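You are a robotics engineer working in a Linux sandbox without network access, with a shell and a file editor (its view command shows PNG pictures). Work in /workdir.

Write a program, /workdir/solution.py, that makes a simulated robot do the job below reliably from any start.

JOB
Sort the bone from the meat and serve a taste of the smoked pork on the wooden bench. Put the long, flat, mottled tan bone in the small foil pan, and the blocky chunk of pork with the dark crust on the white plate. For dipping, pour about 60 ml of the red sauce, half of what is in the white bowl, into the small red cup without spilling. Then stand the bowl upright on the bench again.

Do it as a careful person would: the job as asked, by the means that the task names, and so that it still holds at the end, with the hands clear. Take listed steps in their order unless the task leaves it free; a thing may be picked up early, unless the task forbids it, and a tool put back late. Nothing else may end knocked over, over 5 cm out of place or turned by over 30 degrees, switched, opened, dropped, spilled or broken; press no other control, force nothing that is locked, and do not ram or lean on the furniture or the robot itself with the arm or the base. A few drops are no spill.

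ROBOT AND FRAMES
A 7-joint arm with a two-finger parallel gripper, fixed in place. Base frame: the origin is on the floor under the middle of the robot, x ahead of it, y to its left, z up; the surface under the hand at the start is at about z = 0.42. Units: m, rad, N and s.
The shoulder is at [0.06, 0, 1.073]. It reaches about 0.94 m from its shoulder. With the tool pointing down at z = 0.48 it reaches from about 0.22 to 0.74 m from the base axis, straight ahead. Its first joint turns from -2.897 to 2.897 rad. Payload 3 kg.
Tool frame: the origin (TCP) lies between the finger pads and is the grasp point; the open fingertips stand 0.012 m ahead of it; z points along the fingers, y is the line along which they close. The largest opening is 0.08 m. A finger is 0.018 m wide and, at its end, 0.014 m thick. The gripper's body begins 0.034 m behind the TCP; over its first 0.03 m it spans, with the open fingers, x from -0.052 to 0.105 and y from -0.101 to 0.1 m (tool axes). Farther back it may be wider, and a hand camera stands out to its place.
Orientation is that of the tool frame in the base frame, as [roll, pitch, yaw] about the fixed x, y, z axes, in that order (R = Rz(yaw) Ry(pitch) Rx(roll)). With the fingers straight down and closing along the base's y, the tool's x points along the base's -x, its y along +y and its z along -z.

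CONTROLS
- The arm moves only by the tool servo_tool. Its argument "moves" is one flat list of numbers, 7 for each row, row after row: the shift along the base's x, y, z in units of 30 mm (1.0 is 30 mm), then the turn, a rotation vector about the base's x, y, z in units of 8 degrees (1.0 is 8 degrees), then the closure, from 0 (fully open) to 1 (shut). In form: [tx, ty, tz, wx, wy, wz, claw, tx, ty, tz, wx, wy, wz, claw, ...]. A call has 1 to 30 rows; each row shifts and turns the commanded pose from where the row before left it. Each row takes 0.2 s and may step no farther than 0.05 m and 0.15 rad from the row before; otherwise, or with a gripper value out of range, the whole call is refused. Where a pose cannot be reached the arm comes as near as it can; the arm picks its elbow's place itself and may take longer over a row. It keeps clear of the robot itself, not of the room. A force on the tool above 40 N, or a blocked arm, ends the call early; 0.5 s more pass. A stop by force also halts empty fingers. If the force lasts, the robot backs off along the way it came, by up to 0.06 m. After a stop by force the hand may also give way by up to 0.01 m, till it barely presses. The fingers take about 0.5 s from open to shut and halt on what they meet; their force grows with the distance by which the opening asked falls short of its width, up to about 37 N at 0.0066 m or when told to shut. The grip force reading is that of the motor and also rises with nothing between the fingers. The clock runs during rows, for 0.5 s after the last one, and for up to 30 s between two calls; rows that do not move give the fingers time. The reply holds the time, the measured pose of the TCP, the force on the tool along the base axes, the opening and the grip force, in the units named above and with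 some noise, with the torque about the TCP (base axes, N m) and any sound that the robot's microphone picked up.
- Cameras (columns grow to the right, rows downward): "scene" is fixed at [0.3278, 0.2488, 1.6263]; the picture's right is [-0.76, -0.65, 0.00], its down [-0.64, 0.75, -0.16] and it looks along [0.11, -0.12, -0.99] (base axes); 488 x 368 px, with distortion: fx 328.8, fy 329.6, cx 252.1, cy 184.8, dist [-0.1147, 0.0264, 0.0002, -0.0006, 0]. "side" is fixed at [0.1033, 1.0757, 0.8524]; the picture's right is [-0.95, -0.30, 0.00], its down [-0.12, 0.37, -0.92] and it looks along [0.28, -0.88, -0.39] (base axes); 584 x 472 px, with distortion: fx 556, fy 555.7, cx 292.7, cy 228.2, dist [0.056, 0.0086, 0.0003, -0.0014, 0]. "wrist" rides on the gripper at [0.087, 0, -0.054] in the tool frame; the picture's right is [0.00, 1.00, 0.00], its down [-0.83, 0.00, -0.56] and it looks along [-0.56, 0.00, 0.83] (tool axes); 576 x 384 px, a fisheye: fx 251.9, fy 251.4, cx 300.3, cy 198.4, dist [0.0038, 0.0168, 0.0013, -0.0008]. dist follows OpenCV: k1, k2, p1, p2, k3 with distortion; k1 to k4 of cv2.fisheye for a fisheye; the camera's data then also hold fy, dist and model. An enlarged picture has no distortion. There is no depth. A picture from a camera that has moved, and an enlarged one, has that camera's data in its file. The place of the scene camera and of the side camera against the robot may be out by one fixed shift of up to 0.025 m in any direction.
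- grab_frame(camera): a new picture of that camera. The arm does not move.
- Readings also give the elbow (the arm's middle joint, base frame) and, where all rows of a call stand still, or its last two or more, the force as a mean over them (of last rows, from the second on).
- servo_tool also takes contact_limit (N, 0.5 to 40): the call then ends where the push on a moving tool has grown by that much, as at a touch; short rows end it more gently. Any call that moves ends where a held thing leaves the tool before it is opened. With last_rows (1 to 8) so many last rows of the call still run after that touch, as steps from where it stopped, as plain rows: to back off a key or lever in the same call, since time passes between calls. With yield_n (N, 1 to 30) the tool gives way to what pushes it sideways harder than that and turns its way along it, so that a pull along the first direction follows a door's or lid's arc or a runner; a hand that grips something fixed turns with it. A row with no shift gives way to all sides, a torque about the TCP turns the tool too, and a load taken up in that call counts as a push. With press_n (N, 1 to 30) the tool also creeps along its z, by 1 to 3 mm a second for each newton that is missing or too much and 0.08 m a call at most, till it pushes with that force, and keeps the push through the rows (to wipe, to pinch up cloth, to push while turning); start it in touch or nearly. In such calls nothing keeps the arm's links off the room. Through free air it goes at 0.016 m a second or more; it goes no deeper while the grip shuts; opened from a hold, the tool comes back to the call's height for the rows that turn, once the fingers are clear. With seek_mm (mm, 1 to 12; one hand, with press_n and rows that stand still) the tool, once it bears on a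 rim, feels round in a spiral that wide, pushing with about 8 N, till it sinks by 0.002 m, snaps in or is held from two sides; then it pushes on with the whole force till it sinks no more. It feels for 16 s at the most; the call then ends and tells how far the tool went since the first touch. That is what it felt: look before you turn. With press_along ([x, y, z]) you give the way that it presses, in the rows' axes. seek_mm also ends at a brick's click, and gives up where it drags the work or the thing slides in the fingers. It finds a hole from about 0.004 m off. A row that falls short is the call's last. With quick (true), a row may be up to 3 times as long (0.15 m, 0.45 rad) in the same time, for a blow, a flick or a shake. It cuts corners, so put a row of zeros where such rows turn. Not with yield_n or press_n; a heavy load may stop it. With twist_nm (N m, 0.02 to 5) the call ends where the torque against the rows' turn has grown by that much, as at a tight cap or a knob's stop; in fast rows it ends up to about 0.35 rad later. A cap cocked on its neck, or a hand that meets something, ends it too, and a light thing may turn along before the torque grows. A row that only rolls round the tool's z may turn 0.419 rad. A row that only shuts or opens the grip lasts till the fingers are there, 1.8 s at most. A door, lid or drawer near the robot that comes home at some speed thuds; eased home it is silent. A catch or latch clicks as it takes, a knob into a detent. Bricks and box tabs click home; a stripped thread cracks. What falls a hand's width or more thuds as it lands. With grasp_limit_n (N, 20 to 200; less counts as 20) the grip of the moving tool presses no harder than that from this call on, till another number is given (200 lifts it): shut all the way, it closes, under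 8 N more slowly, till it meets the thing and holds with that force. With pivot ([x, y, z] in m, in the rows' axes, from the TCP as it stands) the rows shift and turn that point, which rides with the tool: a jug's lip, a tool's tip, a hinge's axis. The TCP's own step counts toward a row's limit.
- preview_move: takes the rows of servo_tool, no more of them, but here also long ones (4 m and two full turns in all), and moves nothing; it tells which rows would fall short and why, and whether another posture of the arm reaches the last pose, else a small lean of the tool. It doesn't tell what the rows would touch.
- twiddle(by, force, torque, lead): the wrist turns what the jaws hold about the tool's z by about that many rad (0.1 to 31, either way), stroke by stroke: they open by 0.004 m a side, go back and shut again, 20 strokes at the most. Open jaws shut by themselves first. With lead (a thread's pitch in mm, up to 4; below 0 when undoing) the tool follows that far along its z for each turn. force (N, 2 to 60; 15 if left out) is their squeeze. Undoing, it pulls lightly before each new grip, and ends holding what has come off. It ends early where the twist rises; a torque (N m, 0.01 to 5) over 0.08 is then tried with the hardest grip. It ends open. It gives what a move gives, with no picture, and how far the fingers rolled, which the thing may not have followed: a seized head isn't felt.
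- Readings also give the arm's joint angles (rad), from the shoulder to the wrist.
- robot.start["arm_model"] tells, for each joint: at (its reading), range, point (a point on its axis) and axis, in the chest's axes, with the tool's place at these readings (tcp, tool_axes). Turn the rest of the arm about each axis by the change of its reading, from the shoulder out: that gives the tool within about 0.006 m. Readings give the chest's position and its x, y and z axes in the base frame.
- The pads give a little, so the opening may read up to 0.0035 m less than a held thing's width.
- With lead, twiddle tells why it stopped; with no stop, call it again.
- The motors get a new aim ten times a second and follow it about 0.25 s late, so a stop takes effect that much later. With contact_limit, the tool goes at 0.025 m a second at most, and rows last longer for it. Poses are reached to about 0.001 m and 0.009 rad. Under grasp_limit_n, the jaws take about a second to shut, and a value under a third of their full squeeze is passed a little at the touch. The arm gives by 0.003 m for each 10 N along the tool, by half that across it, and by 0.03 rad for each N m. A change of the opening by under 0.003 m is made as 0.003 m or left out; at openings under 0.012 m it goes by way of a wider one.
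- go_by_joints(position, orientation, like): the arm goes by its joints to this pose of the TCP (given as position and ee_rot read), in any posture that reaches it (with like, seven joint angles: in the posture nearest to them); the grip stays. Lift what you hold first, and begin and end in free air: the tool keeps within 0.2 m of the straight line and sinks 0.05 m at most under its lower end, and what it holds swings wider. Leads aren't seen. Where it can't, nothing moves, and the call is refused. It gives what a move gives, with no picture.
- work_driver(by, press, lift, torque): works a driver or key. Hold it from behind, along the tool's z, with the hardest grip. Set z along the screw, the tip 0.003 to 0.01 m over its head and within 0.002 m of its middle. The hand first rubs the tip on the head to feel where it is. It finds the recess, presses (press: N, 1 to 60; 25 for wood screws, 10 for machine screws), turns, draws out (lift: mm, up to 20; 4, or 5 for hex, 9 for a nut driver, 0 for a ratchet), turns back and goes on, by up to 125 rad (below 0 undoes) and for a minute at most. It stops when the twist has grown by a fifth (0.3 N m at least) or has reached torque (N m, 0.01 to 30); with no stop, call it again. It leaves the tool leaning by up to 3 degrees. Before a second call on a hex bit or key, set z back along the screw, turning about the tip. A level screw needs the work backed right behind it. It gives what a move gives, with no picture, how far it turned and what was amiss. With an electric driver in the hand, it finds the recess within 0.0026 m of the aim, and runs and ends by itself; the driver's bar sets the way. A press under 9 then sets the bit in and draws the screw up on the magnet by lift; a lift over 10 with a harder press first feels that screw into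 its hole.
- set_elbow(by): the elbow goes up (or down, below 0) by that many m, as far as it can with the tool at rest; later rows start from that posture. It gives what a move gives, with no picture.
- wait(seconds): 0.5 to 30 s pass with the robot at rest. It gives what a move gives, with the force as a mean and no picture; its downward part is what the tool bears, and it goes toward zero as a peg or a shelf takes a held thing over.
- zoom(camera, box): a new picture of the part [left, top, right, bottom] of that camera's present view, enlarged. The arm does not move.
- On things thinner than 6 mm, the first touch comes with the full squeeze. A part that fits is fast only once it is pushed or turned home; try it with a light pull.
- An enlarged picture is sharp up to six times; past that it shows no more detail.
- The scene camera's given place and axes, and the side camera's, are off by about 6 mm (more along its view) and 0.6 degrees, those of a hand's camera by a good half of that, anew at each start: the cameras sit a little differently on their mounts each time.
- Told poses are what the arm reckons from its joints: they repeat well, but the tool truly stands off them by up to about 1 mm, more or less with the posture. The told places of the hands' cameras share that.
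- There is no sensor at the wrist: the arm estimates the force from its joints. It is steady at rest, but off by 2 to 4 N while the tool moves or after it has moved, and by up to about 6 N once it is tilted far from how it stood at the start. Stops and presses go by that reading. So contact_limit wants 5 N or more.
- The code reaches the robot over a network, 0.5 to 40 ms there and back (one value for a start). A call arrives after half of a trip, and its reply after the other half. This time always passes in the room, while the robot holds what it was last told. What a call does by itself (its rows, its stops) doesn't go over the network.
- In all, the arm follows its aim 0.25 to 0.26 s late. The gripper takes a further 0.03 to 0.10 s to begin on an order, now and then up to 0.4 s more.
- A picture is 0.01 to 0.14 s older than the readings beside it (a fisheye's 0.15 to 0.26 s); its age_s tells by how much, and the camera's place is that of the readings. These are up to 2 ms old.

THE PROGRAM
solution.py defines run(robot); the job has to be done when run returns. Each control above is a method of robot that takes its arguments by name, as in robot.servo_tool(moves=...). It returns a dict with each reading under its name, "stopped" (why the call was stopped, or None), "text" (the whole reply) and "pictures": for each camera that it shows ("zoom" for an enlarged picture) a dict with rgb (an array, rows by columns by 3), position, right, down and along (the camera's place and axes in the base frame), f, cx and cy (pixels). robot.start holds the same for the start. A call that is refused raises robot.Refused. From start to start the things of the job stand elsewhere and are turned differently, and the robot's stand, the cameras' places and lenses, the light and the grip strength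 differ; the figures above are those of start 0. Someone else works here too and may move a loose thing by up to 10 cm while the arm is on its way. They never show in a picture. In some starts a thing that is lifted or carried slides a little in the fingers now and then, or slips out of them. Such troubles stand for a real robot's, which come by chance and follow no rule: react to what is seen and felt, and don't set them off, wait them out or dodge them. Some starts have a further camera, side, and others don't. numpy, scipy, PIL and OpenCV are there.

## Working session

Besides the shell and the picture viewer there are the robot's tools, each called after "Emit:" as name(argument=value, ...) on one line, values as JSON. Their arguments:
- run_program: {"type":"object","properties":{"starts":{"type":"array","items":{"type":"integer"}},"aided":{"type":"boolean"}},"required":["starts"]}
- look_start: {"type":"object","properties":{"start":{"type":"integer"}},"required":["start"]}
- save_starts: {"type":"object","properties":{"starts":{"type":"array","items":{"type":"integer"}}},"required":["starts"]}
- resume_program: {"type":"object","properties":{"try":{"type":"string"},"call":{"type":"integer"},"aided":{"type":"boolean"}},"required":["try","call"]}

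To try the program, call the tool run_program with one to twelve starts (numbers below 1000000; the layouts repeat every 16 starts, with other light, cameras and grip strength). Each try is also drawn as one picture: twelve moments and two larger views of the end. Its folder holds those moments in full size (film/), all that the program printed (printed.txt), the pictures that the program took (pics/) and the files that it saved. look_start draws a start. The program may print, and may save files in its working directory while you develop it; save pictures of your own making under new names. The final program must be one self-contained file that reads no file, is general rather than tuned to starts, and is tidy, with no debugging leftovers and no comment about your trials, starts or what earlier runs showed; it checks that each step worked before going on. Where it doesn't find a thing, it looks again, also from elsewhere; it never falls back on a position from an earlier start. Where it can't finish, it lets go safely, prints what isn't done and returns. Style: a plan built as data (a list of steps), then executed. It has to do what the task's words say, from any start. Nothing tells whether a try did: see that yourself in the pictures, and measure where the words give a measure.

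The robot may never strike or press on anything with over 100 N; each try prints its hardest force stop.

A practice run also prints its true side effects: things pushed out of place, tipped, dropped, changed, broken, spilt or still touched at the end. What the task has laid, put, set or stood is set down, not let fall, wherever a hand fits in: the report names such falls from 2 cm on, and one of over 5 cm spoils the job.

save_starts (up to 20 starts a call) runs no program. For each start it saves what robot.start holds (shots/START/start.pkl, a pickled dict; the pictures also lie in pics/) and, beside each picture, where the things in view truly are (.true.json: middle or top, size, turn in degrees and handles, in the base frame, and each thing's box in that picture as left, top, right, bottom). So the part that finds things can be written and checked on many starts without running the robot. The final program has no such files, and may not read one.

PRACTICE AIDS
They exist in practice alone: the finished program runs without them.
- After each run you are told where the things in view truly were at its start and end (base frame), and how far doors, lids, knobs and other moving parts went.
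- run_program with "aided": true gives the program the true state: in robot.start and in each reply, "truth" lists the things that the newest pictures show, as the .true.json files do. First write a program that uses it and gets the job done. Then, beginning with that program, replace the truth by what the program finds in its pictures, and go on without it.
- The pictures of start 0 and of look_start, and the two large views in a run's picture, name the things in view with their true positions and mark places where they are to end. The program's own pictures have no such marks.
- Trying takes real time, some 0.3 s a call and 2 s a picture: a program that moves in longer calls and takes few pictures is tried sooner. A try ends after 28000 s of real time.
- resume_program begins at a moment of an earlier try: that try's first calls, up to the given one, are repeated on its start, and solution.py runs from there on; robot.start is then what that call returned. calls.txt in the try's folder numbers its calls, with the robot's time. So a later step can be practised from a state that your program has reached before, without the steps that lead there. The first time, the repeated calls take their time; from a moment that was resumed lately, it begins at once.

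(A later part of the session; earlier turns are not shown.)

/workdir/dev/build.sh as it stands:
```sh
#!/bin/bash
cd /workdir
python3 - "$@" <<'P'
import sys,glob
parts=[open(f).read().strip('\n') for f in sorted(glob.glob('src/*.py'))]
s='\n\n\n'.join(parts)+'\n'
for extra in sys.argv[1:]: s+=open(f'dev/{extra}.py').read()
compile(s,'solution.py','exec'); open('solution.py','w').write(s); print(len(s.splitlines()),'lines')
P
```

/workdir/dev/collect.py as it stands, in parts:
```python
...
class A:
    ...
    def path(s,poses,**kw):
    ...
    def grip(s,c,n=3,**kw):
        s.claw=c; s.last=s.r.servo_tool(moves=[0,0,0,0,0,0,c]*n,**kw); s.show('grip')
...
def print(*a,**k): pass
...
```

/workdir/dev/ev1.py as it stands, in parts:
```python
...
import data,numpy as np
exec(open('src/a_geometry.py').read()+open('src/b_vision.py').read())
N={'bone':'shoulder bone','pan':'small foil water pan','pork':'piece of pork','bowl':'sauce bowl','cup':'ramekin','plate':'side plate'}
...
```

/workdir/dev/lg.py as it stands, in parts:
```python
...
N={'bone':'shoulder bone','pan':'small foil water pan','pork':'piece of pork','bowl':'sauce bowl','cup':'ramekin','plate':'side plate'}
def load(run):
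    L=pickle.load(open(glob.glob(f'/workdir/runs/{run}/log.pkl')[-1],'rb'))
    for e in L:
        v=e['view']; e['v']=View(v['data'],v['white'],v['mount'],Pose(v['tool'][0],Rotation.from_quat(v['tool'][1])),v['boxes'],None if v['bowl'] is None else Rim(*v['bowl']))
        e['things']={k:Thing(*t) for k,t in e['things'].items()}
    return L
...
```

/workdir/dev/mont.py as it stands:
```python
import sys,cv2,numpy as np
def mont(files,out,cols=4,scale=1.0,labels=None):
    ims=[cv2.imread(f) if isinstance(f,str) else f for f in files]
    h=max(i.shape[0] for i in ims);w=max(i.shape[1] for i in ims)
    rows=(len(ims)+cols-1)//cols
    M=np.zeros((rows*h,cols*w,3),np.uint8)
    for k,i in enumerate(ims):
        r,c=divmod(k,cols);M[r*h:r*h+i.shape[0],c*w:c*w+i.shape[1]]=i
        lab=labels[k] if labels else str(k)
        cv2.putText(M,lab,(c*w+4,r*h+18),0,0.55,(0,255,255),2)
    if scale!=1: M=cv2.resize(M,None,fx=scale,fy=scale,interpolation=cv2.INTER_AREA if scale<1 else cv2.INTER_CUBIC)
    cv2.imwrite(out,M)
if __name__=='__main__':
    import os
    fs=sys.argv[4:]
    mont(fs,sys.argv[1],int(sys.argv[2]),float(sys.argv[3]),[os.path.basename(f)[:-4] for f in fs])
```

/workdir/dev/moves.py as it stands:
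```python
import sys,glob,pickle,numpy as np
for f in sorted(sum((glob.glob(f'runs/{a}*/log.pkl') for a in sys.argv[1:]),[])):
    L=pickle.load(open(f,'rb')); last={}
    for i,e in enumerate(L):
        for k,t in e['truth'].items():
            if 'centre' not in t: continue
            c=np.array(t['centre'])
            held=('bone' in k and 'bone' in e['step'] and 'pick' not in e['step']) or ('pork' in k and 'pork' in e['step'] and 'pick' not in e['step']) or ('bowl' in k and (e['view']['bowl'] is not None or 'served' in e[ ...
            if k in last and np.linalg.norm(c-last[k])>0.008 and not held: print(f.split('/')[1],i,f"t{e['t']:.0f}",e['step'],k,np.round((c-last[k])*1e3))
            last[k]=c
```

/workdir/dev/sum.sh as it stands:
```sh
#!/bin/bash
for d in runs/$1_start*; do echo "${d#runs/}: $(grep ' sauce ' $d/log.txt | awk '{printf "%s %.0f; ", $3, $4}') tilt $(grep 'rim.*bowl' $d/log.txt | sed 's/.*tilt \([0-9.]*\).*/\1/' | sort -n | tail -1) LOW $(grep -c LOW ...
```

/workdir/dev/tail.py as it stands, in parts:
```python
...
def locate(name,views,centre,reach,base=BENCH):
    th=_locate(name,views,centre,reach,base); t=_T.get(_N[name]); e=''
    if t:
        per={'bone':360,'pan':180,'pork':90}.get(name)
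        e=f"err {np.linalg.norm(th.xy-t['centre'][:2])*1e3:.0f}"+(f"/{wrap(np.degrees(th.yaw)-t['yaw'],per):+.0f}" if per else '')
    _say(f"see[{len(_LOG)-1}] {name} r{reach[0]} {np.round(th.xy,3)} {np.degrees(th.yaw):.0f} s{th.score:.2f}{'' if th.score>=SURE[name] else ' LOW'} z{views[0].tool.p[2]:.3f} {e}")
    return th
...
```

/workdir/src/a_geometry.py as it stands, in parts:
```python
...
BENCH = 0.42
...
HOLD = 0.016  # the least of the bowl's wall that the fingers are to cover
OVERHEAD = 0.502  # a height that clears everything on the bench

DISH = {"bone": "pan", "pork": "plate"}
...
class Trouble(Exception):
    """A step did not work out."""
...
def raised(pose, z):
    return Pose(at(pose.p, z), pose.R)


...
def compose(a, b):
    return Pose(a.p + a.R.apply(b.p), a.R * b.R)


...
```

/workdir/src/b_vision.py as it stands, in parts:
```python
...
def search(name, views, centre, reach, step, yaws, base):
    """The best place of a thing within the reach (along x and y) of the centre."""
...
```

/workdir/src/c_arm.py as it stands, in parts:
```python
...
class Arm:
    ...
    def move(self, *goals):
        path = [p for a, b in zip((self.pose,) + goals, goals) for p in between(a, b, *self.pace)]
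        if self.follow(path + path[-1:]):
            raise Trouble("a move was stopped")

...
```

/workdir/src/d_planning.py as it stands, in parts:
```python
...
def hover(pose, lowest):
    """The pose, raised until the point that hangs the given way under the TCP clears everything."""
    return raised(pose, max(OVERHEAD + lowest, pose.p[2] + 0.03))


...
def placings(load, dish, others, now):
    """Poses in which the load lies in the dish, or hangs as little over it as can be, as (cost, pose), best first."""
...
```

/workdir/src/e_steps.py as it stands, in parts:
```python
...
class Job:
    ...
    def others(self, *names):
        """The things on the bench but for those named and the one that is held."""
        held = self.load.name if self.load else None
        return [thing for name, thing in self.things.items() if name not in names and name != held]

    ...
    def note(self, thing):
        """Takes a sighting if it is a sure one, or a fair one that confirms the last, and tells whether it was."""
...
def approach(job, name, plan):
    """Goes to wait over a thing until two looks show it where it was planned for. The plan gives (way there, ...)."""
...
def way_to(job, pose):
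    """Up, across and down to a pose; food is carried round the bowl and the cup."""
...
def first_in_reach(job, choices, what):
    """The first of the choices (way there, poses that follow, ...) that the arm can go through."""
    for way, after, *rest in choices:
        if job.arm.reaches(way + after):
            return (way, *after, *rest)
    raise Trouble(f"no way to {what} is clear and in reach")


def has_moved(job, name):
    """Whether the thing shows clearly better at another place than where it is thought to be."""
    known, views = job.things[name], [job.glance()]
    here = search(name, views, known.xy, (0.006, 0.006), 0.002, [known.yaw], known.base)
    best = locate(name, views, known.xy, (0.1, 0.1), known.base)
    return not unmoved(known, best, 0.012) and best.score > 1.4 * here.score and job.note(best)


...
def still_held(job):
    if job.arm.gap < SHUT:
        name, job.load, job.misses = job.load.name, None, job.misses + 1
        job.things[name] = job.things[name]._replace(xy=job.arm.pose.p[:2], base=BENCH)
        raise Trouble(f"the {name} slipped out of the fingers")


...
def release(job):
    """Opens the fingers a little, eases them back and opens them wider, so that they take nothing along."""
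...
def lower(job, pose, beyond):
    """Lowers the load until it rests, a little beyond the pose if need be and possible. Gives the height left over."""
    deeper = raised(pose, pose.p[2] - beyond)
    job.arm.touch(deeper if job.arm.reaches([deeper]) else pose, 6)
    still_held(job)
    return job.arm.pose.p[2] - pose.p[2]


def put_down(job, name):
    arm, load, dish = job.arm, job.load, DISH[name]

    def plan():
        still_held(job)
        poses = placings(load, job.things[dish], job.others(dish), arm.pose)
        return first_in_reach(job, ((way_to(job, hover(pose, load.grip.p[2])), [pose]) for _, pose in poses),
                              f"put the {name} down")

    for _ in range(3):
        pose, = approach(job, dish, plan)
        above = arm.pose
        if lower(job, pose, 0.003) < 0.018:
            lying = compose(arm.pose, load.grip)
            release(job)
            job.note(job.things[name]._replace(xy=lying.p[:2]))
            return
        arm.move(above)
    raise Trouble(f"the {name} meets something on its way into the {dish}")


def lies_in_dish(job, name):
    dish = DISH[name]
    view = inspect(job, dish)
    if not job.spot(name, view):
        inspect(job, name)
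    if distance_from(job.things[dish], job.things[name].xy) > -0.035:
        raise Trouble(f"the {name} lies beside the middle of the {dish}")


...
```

```bash
cd /workdir && dev/sum.sh 023; python3 dev/moves.py 023; grep -v '^   #' runs/023_start66/log.txt | sed -n 20,110p | cut -c1-150
```

```text
023_start58: bowl 116; cup 41; cup 63; bowl 49; cup 61;  tilt 42.7 LOW 1 prev 0 mincup 0.69 
023_start60: bowl 113; cup 48; cup 57; bowl 56; cup 54;  tilt 41.5 LOW 2 prev 0 mincup 0.69 
023_start64: bowl 113; cup 44; cup 60; bowl 45; cup 59;  tilt 42.6 LOW 0 prev 0 mincup 0.59   60.5 TROUBLE a move was stopped;
023_start65: bowl 113; cup 43; cup 63; bowl 47; cup 61;  tilt 42.4 LOW 0 prev 0 mincup 0.60 
023_start66: bowl 118; cup 38; cup 60; bowl 49; cup 60;  tilt 43.3 LOW 1 prev 0 mincup 0.48   81.5 TROUBLE the pan is not where it was at each look; 148.5 TROUBLE the pan is not where it was at each look; 220.2 TROUBLE the pan is not where it was at each look;
023_start67: bowl 116; cup 46; cup 64; bowl 49; cup 61;  tilt 42.1 LOW 0 prev 0 mincup 0.65 
023_start60 16 t73 put_down('bone',) small foil water pan [-72.  46.   0.]
023_start66 22 t108 pick_up('bone',) shoulder bone [-195.   12.  -82.]
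023_start66 33 t176 pick_up('bone',) shoulder bone [-200.  -15.  -82.]
023_start66 45 t246 pick_up('bone',) shoulder bone [-195.    5.  -83.]
023_start67 22 t104 pick_up('pork',) piece of pork [ 49. -69.   0.]
  43.6 see[12] bowl r0.12 [0.353 0.138] 0 s0.74 z0.610 err 1
  48.7 see[13] bone r0.12 [0.373 0.33 ] 0 s0.78 z0.514 err 7/+0
  48.7 see[14] bone r0.03 [0.373 0.331] 0 s0.77 z0.514 err 7/+0
  57.4 see[15] bone r0.1 [0.357 0.329] 0 s0.48 z0.435 err 23/+0
  64.1 == put_down ('bone',)
  70.6 see[16] pan r0.12 [0.58  0.336] 90 s0.37 z0.514 err 5/+0
  72.5 see[17] pan r0.12 [0.578 0.321] 89 s0.32 z0.515 err 10/-1
  74.4 see[18] pan r0.12 [0.574 0.304] 84 s0.30 z0.515 err 28/-6
  76.8 see[19] pan r0.12 [0.582 0.333] 90 s0.44 z0.514 err 3/+0
  79.3 see[20] pan r0.12 [0.575 0.31 ] 85 s0.33 z0.515 err 22/-5
  81.5 see[21] pan r0.12 [0.582 0.333] 90 s0.42 z0.514 err 3/+0
  81.5 TROUBLE the pan is not where it was at each look
 104.8 == pick_up ('bone',)
 107.9 see[22] bone r0.12 [0.376 0.327] -2 s0.79 z0.610 err 5/-1
 111.0 see[23] bowl r0.12 [0.354 0.138] 0 s0.74 z0.610 err 0
 116.2 see[24] bone r0.12 [0.375 0.33 ] 0 s0.77 z0.514 err 6/+1
 116.2 see[25] bone r0.03 [0.374 0.329] 0 s0.77 z0.514 err 7/+1
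 125.2 see[26] bone r0.1 [0.353 0.327] 0 s0.48 z0.435 err 28/+1
 131.7 == put_down ('bone',)
 138.1 see[27] pan r0.12 [0.579 0.315] 89 s0.37 z0.514 err 16/-1
 140.2 see[28] pan r0.12 [0.574 0.301] 84 s0.30 z0.514 err 31/-6
 142.4 see[29] pan r0.12 [0.582 0.332] 90 s0.43 z0.515 err 2/+0
 144.8 see[30] pan r0.12 [0.573 0.324] 91 s0.37 z0.514 err 10/+1
 146.7 see[31] pan r0.12 [0.581 0.335] 91 s0.34 z0.515 err 4/+1
 148.5 see[32] pan r0.12 [0.574 0.317] 85 s0.34 z0.514 err 15/-5
 148.5 TROUBLE the pan is not where it was at each look
 172.6 == pick_up ('bone',)
 175.7 see[33] bone r0.12 [0.375 0.325] -2 s0.75 z0.610 err 6/+0
 178.7 see[34] pan r0.12 [0.577 0.331] 90 s0.46 z0.610 err 3/+0
 182.4 see[35] bowl r0.12 [0.353 0.137] 0 s0.76 z0.610 err 1
 187.3 see[36] bone r0.12 [0.374 0.327] -2 s0.78 z0.514 err 7/+0
 187.3 see[37] bone r0.03 [0.374 0.327] -2 s0.78 z0.514 err 7/+0
 195.8 see[38] bone r0.1 [0.358 0.326] -2 s0.49 z0.435 err 23/+0
 202.4 == put_down ('bone',)
 208.9 see[39] pan r0.12 [0.574 0.306] 84 s0.32 z0.514 err 26/-6
 211.2 see[40] pan r0.12 [0.582 0.333] 90 s0.44 z0.514 err 3/+0
 213.6 see[41] pan r0.12 [0.575 0.31 ] 85 s0.34 z0.514 err 22/-5
 215.7 see[42] pan r0.12 [0.58  0.334] 90 s0.48 z0.515 err 3/+0
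 217.9 see[43] pan r0.12 [0.575 0.315] 84 s0.32 z0.514 err 17/-6
 220.2 see[44] pan r0.12 [0.582 0.333] 90 s0.40 z0.515 err 3/+0
 220.2 TROUBLE the pan is not where it was at each look
 243.2 == pick_up ('bone',)
 246.3 see[45] bone r0.12 [0.377 0.324] -4 s0.77 z0.610 err 4/-1
 249.3 see[46] bowl r0.12 [0.353 0.138] 0 s0.74 z0.611 err 1
 254.3 see[47] bone r0.12 [0.375 0.326] -2 s0.80 z0.514 err 6/+1
 254.3 see[48] bone r0.03 [0.375 0.326] -2 s0.80 z0.514 err 6/+1
 262.9 see[49] bone r0.1 [0.368 0.327] -2 s0.69 z0.435 err 13/+1
 269.3 == put_down ('bone',)
 274.9 see[50] pan r0.12 [0.58  0.336] 88 s0.48 z0.518 err 5/-2
 274.9 see[51] pan r0.03 [0.577 0.334] 90 s0.37 z0.518 err 4/+0
 277.4 see[52] pan r0.12 [0.577 0.334] 90 s0.40 z0.519 err 4/+0
 277.4 see[53] pan r0.03 [0.578 0.335] 89 s0.43 z0.519 err 4/-1
 294.1 == lies_in_dish ('bone',)
 296.9 see[54] pan r0.12 [0.579 0.329] 90 s0.47 z0.610 err 2/+0
 296.9 see[54] bone r0.12 [0.568 0.336] 74 s0.75 z0.610 err 5/+1
 296.9 == pick_up ('pork',)
 301.1 see[55] pork r0.12 [0.55  0.072] 64 s0.38 z0.610 err 2/-5
 303.8 see[56] cup r0.12 [ 0.491 -0.07 ] 0 s0.92 z0.610 err 1
 306.5 see[57] pork r0.12 [0.55  0.075] 64 s0.45 z0.514 err 4/-5
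 306.5 see[58] pork r0.03 [0.549 0.074] 64 s0.45 z0.514 err 4/-5
 313.5 see[59] pork r0.1 [0.549 0.075] 64 s0.44 z0.452 err 5/-5
 319.7 == put_down ('pork',)
 328.0 see[60] plate r0.12 [ 0.508 -0.326] 0 s0.72 z0.533 err 1
 328.0 see[61] plate r0.03 [ 0.508 -0.326] 0 s0.73 z0.533 err 1
 342.8 == lies_in_dish ('pork',)
 344.3 see[62] plate r0.12 [ 0.508 -0.326] 0 s0.79 z0.610 err 1
 344.3 see[62] pork r0.12 [ 0.517 -0.326] 56 s0.21 z0.610 err 4/-3
 344.3 == take_bowl ()
 347.7 see[63] cup r0.12 [ 0.491 -0.07 ] 0 s0.91 z0.610 err 1
 350.5 see[64] plate r0.12 [ 0.508 -0.326] 0 s0.78 z0.610 err 1
 354.9 see[65] bowl r0.12 [0.353 0.138] 0 s0.75 z0.610 err 1
 354.9 rim[66] bowl [0.3533 0.1378 0.4805] moved [ 0.3 -0.2 -0.5] tilt 0.0 (was 0.0) q0.90 ([0.354, 0.138, 0.451], 0)
 354.9 sauce bowl 117.79833834564724
 358.2 see[67] bowl r0.12 [0.353 0.136] 0 s0.62 z0.516 err 2
 358.2 see[68] bowl r0.03 [0.353 0.137] 0 s0.62 z0.516 err 1
 362.4 see[69] bowl r0.1 [0.376 0.088] 0 s0.04 LOW z0.468 err 55
 370.0 rim[70] bowl [0.3554 0.1345 0.4993] moved [ 1.8 -2.3 -4.4] tilt 4.6 (was 1.0) q0.73 ([0.357, 0.133, 0.469], 5)
 370.0 rim[70] bowl [0.3553 0.1343 0.4995] moved [-0.1 -0.2  0.1] tilt 4.6 (was 4.6) q0.75 ([0.357, 0.133, 0.469], 5)
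 370.0 rim[70] bowl [0.3606 0.1509 0.4683] moved [  5.4  16.6 -31.2] tilt 19.8 (was 4.6) q0.44 ([0.357, 0.133, 0.469], 5)
 370.0 rim[70] bowl [0.3554 0.1344 0.4994] moved [ 0.1  0.1 -0.1] tilt 4.7 (was 4.6) q0.75 ([0.357, 0.133, 0.469], 5)
 378.0 == pour ()
 399.8 see[71] cup r0.12 [ 0.491 -0.071] 0 s0.90 z0.610 err 1
 399.8 rim[72] bowl [ 0.4862 -0.0041  0.6254] moved [-0.6 -0.7 -0.1] tilt 0.5 (was 0.2) q0.77 ([0.488, -0.003, 0.595], 0)
 399.8 rim[72] bowl [ 0.4862 -0.0041  0.6255] moved [-0. -0.  0.] tilt 0.5 (was 0.5) q0.77 ([0.488, -0.003, 0.595], 0)
 399.8 rim[72] bowl [ 0.4862 -0.0041  0.6254] moved [ 0.  0. -0.] tilt 0.5 (was 0.5) q0.77 ([0.488, -0.003, 0.595], 0)
 399.8 rim[72] bowl [ 0.4862 -0.0041  0.6255] moved [-0. -0.  0.] tilt 0.5 (was 0.5) q0.77 ([0.488, -0.003, 0.595], 0)
 421.6 rim[73] bowl [ 0.4396 -0.1629  0.563 ] moved [ 0.5  0.  -0. ] tilt 0.2 (was 0.2) q0.68 ([0.442, -0.163, 0.532], 0)
 421.6 rim[73] bowl [ 0.4396 -0.1628  0.563 ] moved [0.  0.1 0. ] tilt 0.2 (was 0.2) q0.67 ([0.442, -0.163, 0.532], 0)
 421.6 rim[73] bowl [ 0.4495 -0.1445  0.532 ] moved [  9.9  18.4 -31.1] tilt 38.2 (was 0.2) q0.47 ([0.442, -0.163, 0.532], 0)
 421.6 rim[73] bowl [ 0.4398 -0.1623  0.5628] moved [ 0.2  0.6 -0.2] tilt 0.2 (was 0.2) q0.68 ([0.442, -0.163, 0.532], 0)
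 431.8 rim[74] bowl [ 0.4515 -0.1409  0.5376] moved [ 0.1 -0.1  0. ] tilt 24.2 (was 24.5) q0.67 ([0.447, -0.152, 0.509], 24)
```

```bash
cd /workdir && cat dev/lg.py && python3 dev/lg.py 023_start66 3 1 16 17 18 19 20 21
```

```text
import pickle,glob,sys,numpy as np,cv2
sys.path.insert(0,'/workdir/dev')
from mont import mont
exec('\n'.join(open(f).read() for f in sorted(glob.glob('/workdir/src/*.py'))))
N={'bone':'shoulder bone','pan':'small foil water pan','pork':'piece of pork','bowl':'sauce bowl','cup':'ramekin','plate':'side plate'}
def load(run):
    L=pickle.load(open(glob.glob(f'/workdir/runs/{run}/log.pkl')[-1],'rb'))
    for e in L:
        v=e['view']; e['v']=View(v['data'],v['white'],v['mount'],Pose(v['tool'][0],Rotation.from_quat(v['tool'][1])),v['boxes'],None if v['bowl'] is None else Rim(*v['bowl']))
        e['things']={k:Thing(*t) for k,t in e['things'].items()}
    return L
def show(L,idx,out='/workdir/view/a.png',cols=3,scale=1):
    mont([L[i]['v'].data['rgb'][:,:,::-1].copy() for i in idx],out,cols,scale,[str(i) for i in idx])
if __name__=='__main__':
    L=load(sys.argv[1]); show(L,[int(x) for x in sys.argv[4:]],cols=int(sys.argv[2]),scale=float(sys.argv[3]))
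```

View /workdir/view/a.png

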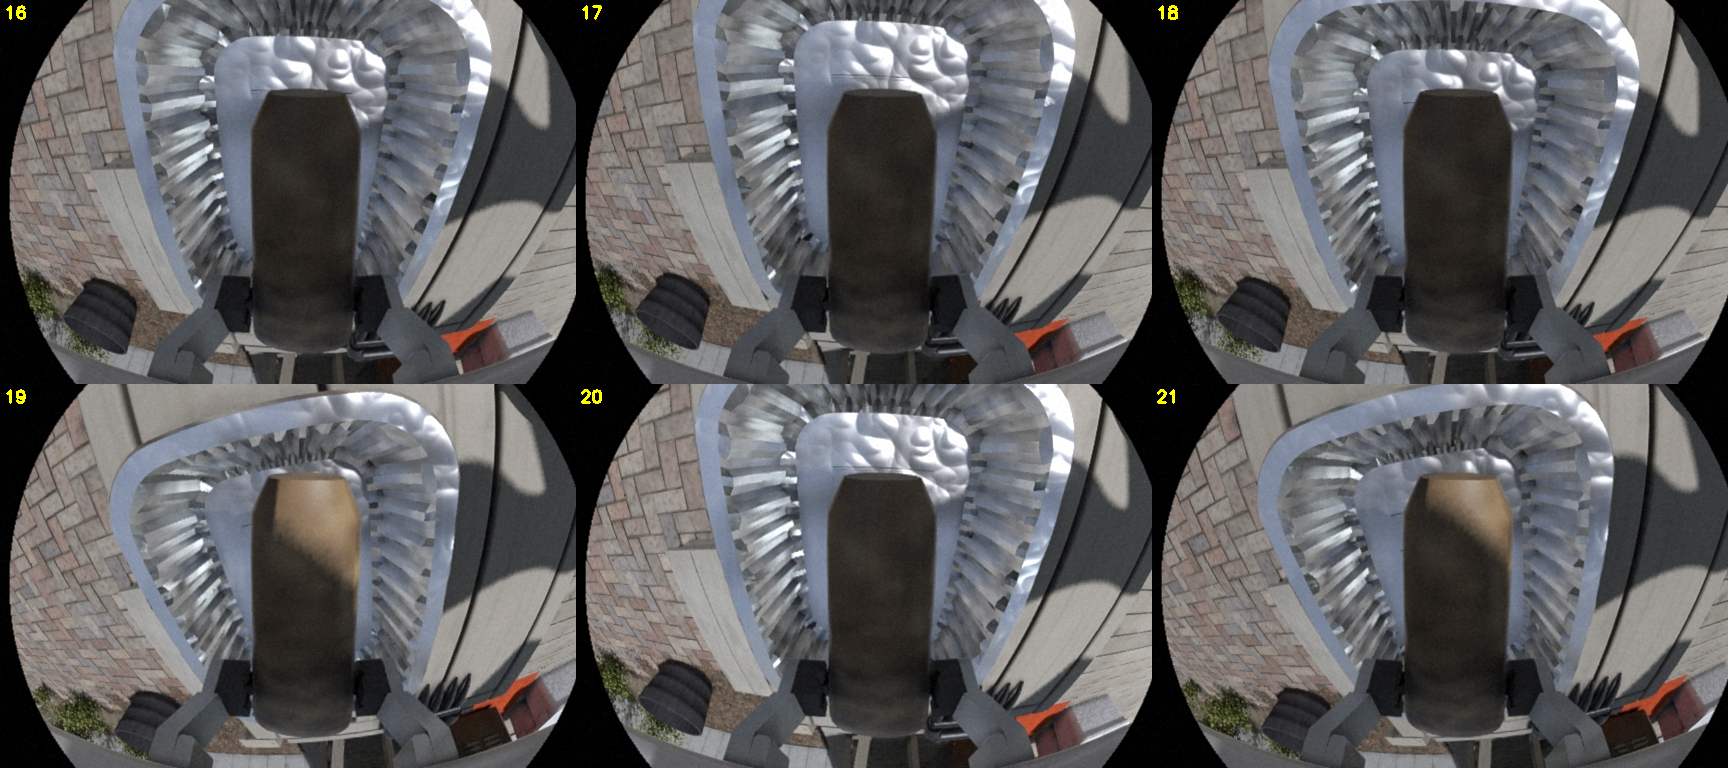

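```bash
cd /workdir && cat > dev/ev7.py <<'P'
import sys;sys.path.insert(0,'dev')
from lg import *
import os
rng=np.random.default_rng(0)
for r in sorted(sum((glob.glob(f'runs/{a}*/log.pkl') for a in sys.argv[1:]),[])):
    r=r.split('/')[1]; L=load(r); out=[]
    for name,food in (('pan','bone'),('plate','pork')):
        idx=[i for i,e in enumerate(L) if e['step']==f"put_down('{food}',)"]
        for i in idx[:1]+idx[2:12:2]:
            e=L[i]; t=e['truth'][N[name]]; xy=np.array(t['centre'][:2])+rng.normal(0,.002,2); yaw=np.radians(t['yaw']+rng.normal(0,1))
            here=search(name,[e['v']],xy,(.006,.006),.002,[yaw],BENCH); best=locate(name,[e['v']],xy,(.1,.1))
            out.append(f"{name[:2]} {best.score:.2f} x{best.score/here.score:.2f} e{np.linalg.norm(best.xy-t['centre'][:2])*1e3:.0f}")
    print(r,' | '.join(out),flush=True)
P
python3 dev/ev7.py 023 021 020
```

```text
020_start48 pa 0.48 x0.78 e1 | pa 0.49 x0.76 e2 | pl 0.75 x0.85 e2
020_start49 pa 0.53 x0.80 e2 | pa 0.48 x0.79 e2 | pl 0.75 x0.84 e1 | pl 0.76 x0.86 e1
020_start50 pa 0.61 x0.83 e3 | pl 0.73 x0.85 e1 | pl 0.72 x0.84 e2
020_start51 pa 0.51 x0.76 e8 | pa 0.52 x0.74 e8 | pa 0.47 x0.73 e10 | pl 0.72 x0.85 e1 | pl 0.70 x0.83 e1
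020_start52 pa 0.47 x0.77 e1 | pl 0.73 x0.83 e1
020_start53 pa 0.61 x0.83 e2 | pl 0.74 x0.84 e1
020_start54 pa 0.69 x0.86 e5 | pa 0.52 x0.73 e2 | pl 0.76 x0.87 e1
020_start55 pa 0.61 x0.86 e2 | pl 0.69 x0.81 e1
021_start56 pa 0.49 x0.77 e1 | pa 0.55 x0.84 e1 | pl 0.68 x0.82 e1 | pl 0.64 x0.75 e3
021_start57 pa 0.53 x0.82 e1 | pa 0.49 x0.84 e1 | pl 0.71 x0.87 e1
021_start58 pa 0.37 x0.63 e4 | pa 0.45 x0.76 e4 | pa 0.47 x0.73 e4 | pa 0.45 x0.73 e3 | pl 0.70 x0.81 e1
021_start59 pa 0.50 x0.82 e1 | pa 0.50 x0.75 e1 | pl 0.69 x0.85 e1 | pl 0.67 x0.82 e2
021_start60 pa 0.59 x0.80 e2 | pl 0.69 x0.84 e1 | pl 0.73 x0.87 e1
021_start61 pa 0.52 x0.76 e6 | pa 0.52 x0.74 e6 | pa 0.47 x0.70 e3 | pa 0.57 x0.78 e1 | pl 0.69 x0.79 e1 | pl 0.70 x0.81 e2
021_start62 pa 0.51 x0.85 e3 | pa 0.46 x0.78 e2 | pl 0.76 x0.87 e1 | pl 0.79 x0.90 e1
021_start63 pa 0.49 x0.75 e1 | pl 0.72 x0.83 e2 | pl 0.72 x0.85 e2
023_start58 pa 0.41 x0.70 e4 | pl 0.69 x0.82 e1
023_start60 pa 0.68 x0.83 e5 | pa 0.60 x0.84 e1 | pl 0.71 x0.85 e0
023_start64 pa 0.54 x0.78 e1 | pa 0.51 x0.75 e1 | pl 0.73 x0.84 e1 | pl 0.72 x0.83 e2
023_start65 pa 0.50 x0.81 e1 | pa 0.54 x0.83 e1 | pl 0.75 x0.87 e0 | pl 0.76 x0.88 e1
023_start66 pa 0.34 x0.60 e25 | pa 0.32 x0.58 e25 | pa 0.33 x0.59 e16 | pa 0.37 x0.58 e15 | pa 0.42 x0.77 e2 | pa 0.34 x0.66 e4 | pl 0.72 x0.84 e0
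023_start67 pa 0.42 x0.67 e7 | pa 0.40 x0.73 e5 | pl 0.70 x0.85 e2 | pl 0.71 x0.85 e2
```

```bash
cd /workdir && python3 - <<'P'
f='src/e_steps.py'; s=open(f).read()
old=s[s.index("def put_down(job, name):"):s.index("def lies_in_dish")]
new='''def put_down(job, name):
    arm, load, dish = job.arm, job.load, DISH[name]

    def way_over(pose):
        height = max(arm.pose.p[2], hover(pose, load.grip.p[2]).p[2])
        return way_to(job, raised(pose, height)) + [raised(pose, max(height, LOOKOUT[dish]))]

    def plan():
        still_held(job)
        poses = placings(load, job.things[dish], job.others(dish), arm.pose)
        return first_in_reach(job, ((way_over(pose), [pose]) for _, pose in poses), f"put the {name} down")

    for _ in range(4):
        pose, = approach(job, dish, plan)
        above = hover(pose, load.grip.p[2])
        arm.move(above)
        if not has_moved(job, dish) and lower(job, pose, 0.003) < 0.018:
            lying = compose(arm.pose, load.grip)
            release(job)
            job.note(job.things[name]._replace(xy=lying.p[:2]))
            return
        arm.move(above)
    raise Trouble(f"the way into the {dish} is not clear")


'''
open(f,'w').write(s.replace(old,new))
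f='src/a_geometry.py'; s=open(f).read()
old='''OVERHEAD = 0.502  # a height that clears everything on the bench
'''
new=old+'''LOOKOUT = {"pan": 0.6, "plate": 0.53}  # the height from which the wrist camera sees enough of a dish under the hand
'''
open(f,'w').write(s.replace(old,new))
P
dev/build.sh tail; grep -n 'TROUBLE' -B6 -A12 runs/023_start64/log.txt | cut -c1-200 | head -50
```

```text
1316 lines
31-   #25 t48.0 n2 p[0.342, 0.2063, 0.5136] e[3.138, -0.005, -3.105] F[1.5, -0.1, 0.1] gap0.066 0.0  []
32-   #26 t54.1 n28 p[0.3416, 0.2062, 0.435] e[-3.136, -0.002, -3.105] F[1.7, 0.5, -0.5] gap0.066 0.0  []
33-  54.1 see[13] bone r0.1 [0.341 0.208] 2 s0.52 z0.435 err 6/+0
34-   #28 t56.7 n6 p[0.342, 0.2064, 0.4324] e[-3.14, 0.007, -3.105] F[0.3, 1.1, -0.3] gap0.066 0.0  []
35-   #29 t59.0 n7 p[0.3424, 0.2059, 0.4326] e[3.138, 0.003, -3.105] F[-0.1, 0.6, -0.4] gap0.0382 40.7  []
36-   #30 t60.5 n6 p[0.3427, 0.2064, 0.5145] e[3.137, 0.007, -3.105] F[0.4, -0.4, -2.0] gap0.0 31.2 stopped in row 6: the held thing left the tool; the commanded pose is now the measured one []
37:  60.5 TROUBLE a move was stopped
38-  61.5 == pick_up ('bone',)
39-   #32 t64.1 n10 p[0.342, 0.2057, 0.6106] e[3.136, 0.004, -2.512] F[0.0, 0.8, -0.4] gap0.0 31.1  []
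40-  64.1 see[14] bone r0.12 [0.336 0.202] -2 s0.82 z0.611 err 6/+0
41-   #35 t70.2 n9 p[0.326, 0.2029, 0.5138] e[-3.138, -0.005, 3.109] F[0.4, 0.0, -0.6] gap0.0 30.6  []
42-  70.2 see[15] bone r0.12 [0.337 0.203] -2 s0.81 z0.514 err 4/+0
43-  70.2 see[16] bone r0.03 [0.338 0.203] -2 s0.83 z0.514 err 3/+0
44-   #38 t73.0 n2 p[0.326, 0.203, 0.5138] e[-3.138, -0.005, 3.109] F[0.5, -0.2, -0.6] gap0.066 0.0  []
45-   #39 t79.1 n28 p[0.3264, 0.203, 0.4354] e[-3.141, 0.002, 3.11] F[0.5, 0.9, 0.8] gap0.066 0.0  []
46-  79.1 see[17] bone r0.1 [0.33  0.203] -2 s0.51 z0.435 err 11/+0
47-   #41 t81.8 n7 p[0.3252, 0.2022, 0.4326] e[-3.141, 0.002, 3.109] F[0.8, -0.5, 0.8] gap0.066 0.0  []
48-   #42 t84.0 n7 p[0.3252, 0.2024, 0.4325] e[-3.141, 0.0, 3.109] F[0.7, -0.7, -0.1] gap0.0355 40.2  []
49-   #43 t85.7 n6 p[0.3254, 0.2021, 0.5139] e[-3.141, 0.0, 3.109] F[1.3, -0.7, -2.4] gap0.0355 40.7  []
```

Emit:
run_program(starts=[66,51,68,69,70,71], aided=true)

```text
start 66: the program ran to its end; ended at 751 s after 347 calls; force stops 2, the hardest at 40 N; side effects: none; picture: runs/024_start66/film.png
truly, at the start (base frame, m): shoulder bone middle [0.38, 0.331, 0.426], turned 0.0 degrees; small foil water pan middle [0.58, 0.331, 0.445], turned -90.0 degrees; piece of pork middle [0.552, 0.071, 0.447], turned 69.0 degrees; side plate middle [0.509, -0.326, 0.43], turned 142.0 degrees; sauce bowl middle [0.354, 0.138, 0.451], turned -103.0 degrees; ramekin middle [0.492, -0.07, 0.443], turned -146.0 degrees; right deck bench top [0.49, -0.25, 0.42], turned -90.0 degrees
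truly, at the end (base frame, m): shoulder bone middle [0.38, 0.326, 0.426], turned -2.0 degrees; small foil water pan middle [0.58, 0.331, 0.445], turned -90.0 degrees; piece of pork middle [0.513, -0.33, 0.453], turned 58.0 degrees; side plate middle [0.509, -0.326, 0.43], turned 142.0 degrees; sauce bowl middle [0.354, 0.14, 0.451], turned -103.0 degrees; ramekin middle [0.492, -0.07, 0.443], turned -146.0 degrees; right deck bench top [0.49, -0.25, 0.42], turned -90.0 degrees
Trying to put the bone in the foil pan: the pan is not to be seen.
Trying to put the bone in the foil pan: the pan is not where it was at each look.
Trying to put the bone in the foil pan: the pan is not to be seen.
Trying to put the bone in the foil pan: the pan is not to be seen.
Trying to put the bone in the foil pan: the pan is not to be seen.
About 62 ml of sauce are in the cup.
Not done: put the bone in the foil pan.

start 51: the program ran to its end; ended at 450 s after 193 calls; force stops 0; side effects: none; picture: runs/024_start51/film.png
truly, at the start (base frame, m): shoulder bone middle [0.462, 0.315, 0.426], turned -165.0 degrees; small foil water pan middle [0.661, 0.305, 0.445], turned -85.0 degrees; piece of pork middle [0.63, 0.021, 0.447], turned 51.0 degrees; side plate middle [0.573, -0.381, 0.43], turned 153.0 degrees; sauce bowl middle [0.441, 0.143, 0.451], turned -123.0 degrees; ramekin middle [0.508, -0.08, 0.443], turned 29.0 degrees; right deck bench top [0.54, -0.1, 0.42], turned -90.0 degrees
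truly, at the end (base frame, m): shoulder bone middle [0.662, 0.306, 0.43], turned 86.0 degrees; small foil water pan middle [0.661, 0.305, 0.445], turned -85.0 degrees; piece of pork middle [0.575, -0.383, 0.453], turned 58.0 degrees; side plate middle [0.573, -0.381, 0.43], turned 153.0 degrees; sauce bowl middle [0.444, 0.141, 0.451], turned -121.0 degrees; ramekin middle [0.508, -0.08, 0.443], turned 29.0 degrees; right deck bench top [0.54, -0.1, 0.42], turned -90.0 degrees
About 59 ml of sauce are in the cup.
The job is done.

start 68: the program ran to its end; ended at 445 s after 188 calls; force stops 0; side effects: none; picture: runs/024_start68/film.png
truly, at the start (base frame, m): shoulder bone middle [0.609, -0.038, 0.426], turned 40.0 degrees; small foil water pan middle [0.721, -0.17, 0.445], turned -135.0 degrees; piece of pork middle [0.545, -0.289, 0.447], turned -82.0 degrees; side plate middle [0.161, -0.519, 0.43], turned -63.0 degrees; sauce bowl middle [0.436, -0.175, 0.451], turned 55.0 degrees; ramekin middle [0.351, -0.359, 0.443], turned 47.0 degrees; right deck bench top [0.311, -0.453, 0.42], turned -135.0 degrees
truly, at the end (base frame, m): shoulder bone middle [0.714, -0.163, 0.43], turned 56.0 degrees; small foil water pan middle [0.721, -0.17, 0.445], turned -135.0 degrees; piece of pork middle [0.158, -0.52, 0.453], turned -79.0 degrees; side plate middle [0.161, -0.519, 0.43], turned -63.0 degrees; sauce bowl middle [0.438, -0.177, 0.451], turned 52.0 degrees; ramekin middle [0.351, -0.359, 0.443], turned 47.0 degrees; right deck bench top [0.311, -0.453, 0.42], turned -135.0 degrees
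About 59 ml of sauce are in the cup.
The job is done.

start 69: the program ran to its end; ended at 435 s after 186 calls; force stops 0; side effects: none; picture: runs/024_start69/film.png
truly, at the start (base frame, m): shoulder bone middle [0.445, 0.293, 0.426], turned -87.0 degrees; small foil water pan middle [0.611, 0.421, 0.445], turned 11.0 degrees; piece of pork middle [0.545, 0.265, 0.447], turned 168.0 degrees; side plate middle [0.615, -0.348, 0.43], turned 93.0 degrees; sauce bowl middle [0.392, 0.062, 0.451], turned 136.0 degrees; ramekin middle [0.563, 0.009, 0.443], turned 65.0 degrees; right deck bench top [0.49, 0.15, 0.42], turned -90.0 degrees
truly, at the end (base frame, m): shoulder bone middle [0.617, 0.41, 0.43], turned -3.0 degrees; small foil water pan middle [0.611, 0.421, 0.445], turned 11.0 degrees; piece of pork middle [0.619, -0.35, 0.453], turned 60.0 degrees; side plate middle [0.615, -0.348, 0.43], turned 93.0 degrees; sauce bowl middle [0.395, 0.06, 0.451], turned 140.0 degrees; ramekin middle [0.563, 0.009, 0.443], turned 65.0 degrees; right deck bench top [0.49, 0.15, 0.42], turned -90.0 degrees
About 60 ml of sauce are in the cup.
The job is done.

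start 70: the program ran to its end; ended at 485 s after 214 calls; force stops 1, the hardest at 40 N; side effects: none; picture: runs/024_start70/film.png
truly, at the start (base frame, m): shoulder bone middle [0.38, 0.437, 0.426], turned 0.0 degrees; small foil water pan middle [0.58, 0.437, 0.445], turned -90.0 degrees; piece of pork middle [0.623, 0.082, 0.447], turned 73.0 degrees; side plate middle [0.554, -0.351, 0.43], turned 2.0 degrees; sauce bowl middle [0.411, 0.159, 0.451], turned -49.0 degrees; ramekin middle [0.329, -0.067, 0.443], turned -100.0 degrees; right deck bench top [0.49, -0.15, 0.42], turned -90.0 degrees; meat claw middle [0.45, 0.665, 0.431], turned -90.0 degrees
truly, at the end (base frame, m): shoulder bone middle [0.579, 0.448, 0.43], turned 91.0 degrees; small foil water pan middle [0.58, 0.437, 0.445], turned -90.0 degrees; piece of pork middle [0.556, -0.353, 0.453], turned 55.0 degrees; side plate middle [0.554, -0.351, 0.43], turned 2.0 degrees; sauce bowl middle [0.411, 0.158, 0.451], turned -52.0 degrees; ramekin middle [0.329, -0.067, 0.443], turned -100.0 degrees; right deck bench top [0.49, -0.15, 0.42], turned -90.0 degrees
Trying to put the pork on the plate: the pork has moved.
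About 60 ml of sauce are in the cup.
The job is done.

start 71: the program ran to its end; ended at 780 s after 311 calls; force stops 0; side effects: pork right bone tipped; picture: runs/024_start71/film.png
truly, at the start (base frame, m): shoulder bone middle [0.336, 0.529, 0.426], turned 38.0 degrees; small foil water pan middle [0.542, 0.487, 0.445], turned -76.0 degrees; piece of pork middle [0.606, 0.186, 0.447], turned 171.0 degrees; side plate middle [0.54, -0.155, 0.43], turned 142.0 degrees; sauce bowl middle [0.442, 0.255, 0.451], turned -166.0 degrees; ramekin middle [0.399, 0.095, 0.443], turned -25.0 degrees; right deck bench top [0.49, 0.25, 0.42], turned -90.0 degrees
truly, at the end (base frame, m): shoulder bone middle [0.53, 0.482, 0.43], turned 107.0 degrees; small foil water pan middle [0.542, 0.487, 0.445], turned -76.0 degrees; piece of pork middle [0.541, -0.157, 0.453], turned 162.0 degrees; side plate middle [0.54, -0.155, 0.43], turned 142.0 degrees; sauce bowl middle [0.496, 0.183, 0.451], turned 178.0 degrees; ramekin middle [0.399, 0.095, 0.443], turned -25.0 degrees; right deck bench top [0.49, 0.25, 0.42], turned -90.0 degrees
Trying to put the bone in the foil pan: a move was stopped.
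While letting go: the bone slipped out of the fingers.
Trying to pour the sauce and stand the bowl: a move was stopped.
Trying to pour the sauce and stand the bowl: a move was stopped.
While letting go: a move was stopped.
Trying to pour the sauce and stand the bowl: the bowl is not to be seen.
About 62 ml of sauce are in the cup.
The job is done.
```

```bash
cd /workdir && dev/sum.sh 024 | cut -c1-250; python3 dev/moves.py 024; grep -v '^   #' runs/024_start66/log.txt | sed -n 1,60p | cut -c1-130; grep -h 'force' runs/024_start66/log.txt runs/024_start70/log.txt | cut -c1-260
```

```text
024_start51: bowl 116; cup 39; cup 62; bowl 47; cup 59;  tilt 43.5 LOW 2 prev 0 mincup 0.65 
024_start66: bowl 118; cup 37; cup 62; bowl 45; cup 62;  tilt 43.5 LOW 17 prev 0 mincup 0.53   89.8 TROUBLE the pan is not to be seen; 166.8 TROUBLE the pan is not where it was at each look; 269.2 TROUBLE the pan is not to be seen; 336.3 TROUBLE the 
024_start68: bowl 116; cup 41; cup 62; bowl 49; cup 59;  tilt 43.3 LOW 0 prev 0 mincup 0.60 
024_start69: bowl 111; cup 44; cup 63; bowl 42; cup 60;  tilt 43.0 LOW 0 prev 0 mincup 0.53 
024_start70: bowl 113; cup 40; cup 62; bowl 47; cup 60;  tilt 43.6 LOW 4 prev 0 mincup 0.58  117.5 TROUBLE the pork has moved;
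024_start71: bowl 113; cup 39; cup 64; bowl 44; cup 62;  tilt 44.9 LOW 3 prev 0 mincup 0.59   67.1 TROUBLE a move was stopped; 250.0 TROUBLE a move was stopped; 358.9 TROUBLE a move was stopped; 460.4 TROUBLE the bowl is not to be seen;
024_start66 22 t115 pick_up('bone',) shoulder bone [-203.    8. -178.]
024_start66 33 t193 pick_up('bone',) shoulder bone [-202.   -4. -168.]
024_start66 51 t293 pick_up('bone',) shoulder bone [-195.    4. -178.]
024_start66 60 t359 pick_up('bone',) shoulder bone [-196.    4. -177.]
024_start66 69 t428 pick_up('pork',) shoulder bone [-197.    1. -178.]
024_start70 23 t116 pick_up('pork',) piece of pork [-20.  77.   0.]
024_start71 16 t70 pick_up('bone',) shoulder bone [ 12. -44.   0.]
024_start71 46 t285 take_bowl() sauce bowl [  0.   0. -81.]
024_start71 61 t505 take_bowl() sauce bowl [  0.  -1. -81.]
   0.0 == survey ()
   7.7 see[2] pan r0.4 [0.578 0.334] 89 s0.61 z0.720 err 4/-1
   7.7 see[2] plate r0.4 [ 0.51  -0.328] 0 s0.76 z0.720 err 2
   7.7 see[2] bowl r0.4 [0.35  0.142] 0 s0.68 z0.720 err 6
   7.7 see[2] cup r0.4 [ 0.492 -0.071] 0 s0.74 z0.720 err 1
   7.7 see[2] bone r0.4 [0.372 0.332] -2 s0.72 z0.720 err 8/-2
   7.7 see[2] pork r0.4 [0.552 0.072] 66 s0.32 z0.720 err 1/-3
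   7.7 == calibrate ()
  23.8 see[3] cup r0.12 [ 0.492 -0.068] 0 s0.87 z0.609 err 2
  24.8 see[4] cup r0.02 [ 0.491 -0.068] 0 s0.88 z0.610 err 2
  24.8 rim[5] cup [ 0.4891 -0.0681  0.4718] moved [-1.9 -0.1  5.8] tilt 0.0 (was 0.0) q0.92 ([0.492, -0.07, 0.443], 0)
  27.9 see[6] cup r0.02 [ 0.493 -0.068] 0 s0.88 z0.580 err 2
  27.9 rim[7] cup [ 0.4916 -0.0663  0.4718] moved [-1.4  1.7  5.8] tilt 0.0 (was 0.0) q0.91 ([0.492, -0.07, 0.443], 0)
  33.1 see[8] cup r0.02 [ 0.491 -0.069] 0 s0.84 z0.580 err 1
  33.1 rim[9] cup [ 0.489  -0.071   0.4714] moved [-2.  -2.   5.4] tilt 0.0 (was 0.0) q0.91 ([0.492, -0.07, 0.443], 0)
  33.1 mount [-1.2 -0.5  6.5]
  33.1 == pick_up ('bone',)
  37.1 see[10] bone r0.12 [0.375 0.33 ] 0 s0.76 z0.610 err 5/+0
  40.2 see[11] pan r0.12 [0.58  0.332] 90 s0.57 z0.610 err 1/+0
  43.9 see[12] bowl r0.12 [0.353 0.138] 0 s0.73 z0.610 err 1
  49.1 see[13] bone r0.12 [0.373 0.331] 0 s0.78 z0.514 err 7/+0
  49.1 see[14] bone r0.03 [0.374 0.33 ] 0 s0.77 z0.514 err 6/+0
  58.0 see[15] bone r0.1 [0.362 0.33 ] 0 s0.50 z0.435 err 18/+0
  64.9 == put_down ('bone',)
  73.1 see[16] pan r0.12 [0.577 0.312] 1 s0.18 LOW z0.599 err 19/-89
  75.1 see[17] pan r0.12 [0.562 0.321] 163 s0.16 LOW z0.611 err 21/+73
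  79.0 see[18] pan r0.12 [0.549 0.303] 0 s0.19 z0.610 err 42/-90
  81.4 see[19] pan r0.12 [0.588 0.327] 98 s0.39 z0.609 err 9/+8
  83.7 see[20] pan r0.12 [0.551 0.305] -2 s0.16 LOW z0.610 err 39/+88
  89.8 see[21] pan r0.12 [0.562 0.342] 114 s0.13 LOW z0.611 err 21/+24
  89.8 TROUBLE the pan is not to be seen
 111.8 == pick_up ('bone',)
 114.7 see[22] bone r0.12 [0.376 0.33 ] 0 s0.75 z0.610 err 5/+0
 117.8 see[23] bowl r0.12 [0.353 0.138] 0 s0.74 z0.610 err 1
 123.0 see[24] bone r0.12 [0.374 0.331] 0 s0.78 z0.514 err 7/+0
 123.0 see[25] bone r0.03 [0.374 0.331] 0 s0.77 z0.514 err 7/+0
 131.9 see[26] bone r0.1 [0.374 0.331] 0 s0.46 z0.435 err 7/+0
 138.3 == put_down ('bone',)
 145.8 see[27] pan r0.12 [0.58  0.333] 91 s0.39 z0.600 err 2/+1
 148.2 see[28] pan r0.12 [0.571 0.303] 1 s0.36 z0.600 err 29/-89
 152.9 see[29] pan r0.12 [0.58 0.33] 90 s0.63 z0.601 err 1/+0
 157.5 see[30] pan r0.12 [0.57  0.303] 1 s0.36 z0.600 err 30/-89
 162.2 see[31] pan r0.12 [0.58  0.329] 90 s0.62 z0.600 err 2/+0
 166.8 see[32] pan r0.12 [0.571 0.303] 1 s0.38 z0.601 err 29/-89
 166.8 TROUBLE the pan is not where it was at each look
 189.9 == pick_up ('bone',)
 193.0 see[33] bone r0.12 [0.375 0.33 ] 0 s0.76 z0.610 err 5/+0
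 196.1 see[34] pan r0.12 [0.577 0.331] 90 s0.43 z0.610 err 3/+0
 199.6 see[35] bowl r0.12 [0.353 0.138] 0 s0.72 z0.611 err 1
 204.6 see[36] bone r0.12 [0.373 0.331] 0 s0.78 z0.513 err 7/+0
 204.6 see[37] bone r0.03 [0.374 0.331] 0 s0.77 z0.513 err 6/+0
 213.1 see[38] bone r0.1 [0.357 0.329] 0 s0.48 z0.434 err 23/+0
 219.6 == put_down ('bone',)
 228.0 see[39] pan r0.12 [0.581 0.304] 1 s0.09 LOW z0.599 err 27/-89
 229.9 see[40] pan r0.12 [0.561 0.319] 164 s0.20 z0.611 err 22/+74
 238.1 see[41] pan r0.12 [0.572 0.334] 83 s0.35 z0.611 err 9/-7
 245.4 see[42] pan r0.12 [0.564 0.324] 161 s0.16 LOW z0.611 err 17/+71
 247.4 see[43] pan r0.12 [0.547 0.3  ] 2 s0.27 z0.610 err 45/-88
 249.8 see[44] pan r0.12 [0.419 0.172] -6 s0.00 LOW z0.610 err 226/+84
 253.8 see[45] pan r0.12 [0.578 0.332] 90 s0.72 z0.610 err 2/+0
   #52 t102.8 n29 p[0.3859, 0.3311, 0.4322] e[-3.14, 0.002, -3.138] F[0.4, 0.9, -0.7] gap0.0407 35.1 stopped in row 29: the force on the tool changed by as much as was asked; the commanded pose now lies on the r []
   #93 t180.4 n30 p[0.376, 0.3308, 0.4326] e[-3.134, -0.002, -3.14] F[1.8, 1.3, 0.4] gap0.0384 35.9 stopped in row 30: the force on the tool changed by as much as was asked; the commanded pose now lies on the r []
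   #147 t283.6 n7 p[0.3858, 0.3307, 0.4323] e[-3.142, -0.002, 3.141] F[0.6, 1.6, 0.5] gap0.0455 0.1 stopped in row 2: the force on the tool passed its limit at 40 N (the readings are from after the stop); the c []
   #179 t350.0 n7 p[0.3865, 0.3273, 0.4325] e[-3.14, -0.002, 3.103] F[1.0, 1.3, 1.0] gap0.0508 0.0 stopped in row 1: the force on the tool passed its limit at 40 N (the readings are from after the stop); the c []
   #210 t416.1 n29 p[0.3861, 0.3265, 0.4323] e[3.14, 0.002, 3.103] F[1.1, 2.2, 0.5] gap0.0407 36.2 stopped in row 29: the force on the tool changed by as much as was asked; the commanded pose now lies on the r []
   #336 t736.9 n30 p[0.3824, 0.0796, 0.4656] e[2.831, -0.007, -2.69] F[-1.0, 2.2, -3.8] gap0.0039 36.2 stopped in row 30: the force on the tool changed by as much as was asked; the commanded pose now lies on the r []
   #33 t68.0 n7 p[0.335, 0.4374, 0.4326] e[3.14, -0.004, 3.109] F[-0.9, -0.1, 3.2] gap0.0429 0.1 stopped in row 3: the force on the tool passed its limit at 40 N (the readings are from after the stop); the c []
   #86 t151.9 n27 p[0.5534, -0.3511, 0.531] e[3.134, -0.003, 2.527] F[-1.2, 0.4, -2.2] gap0.0511 38.1 stopped in row 4: the force on the tool changed by as much as was asked; the commanded pose now lies on the ro []
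   #95 t161.6 n27 p[0.5533, -0.3513, 0.4632] e[3.134, 0.007, 2.527] F[-1.5, -2.2, -0.2] gap0.0511 37.9 stopped in row 27: the force on the tool changed by as much as was asked; the commanded pose now lies on the r []
   #201 t468.1 n30 p[0.3863, 0.2208, 0.4653] e[-2.821, -0.032, -2.712] F[-1.2, -1.1, 0.2] gap0.0038 40.6 stopped in row 30: the force on the tool changed by as much as was asked; the commanded pose now lies on the r []
```

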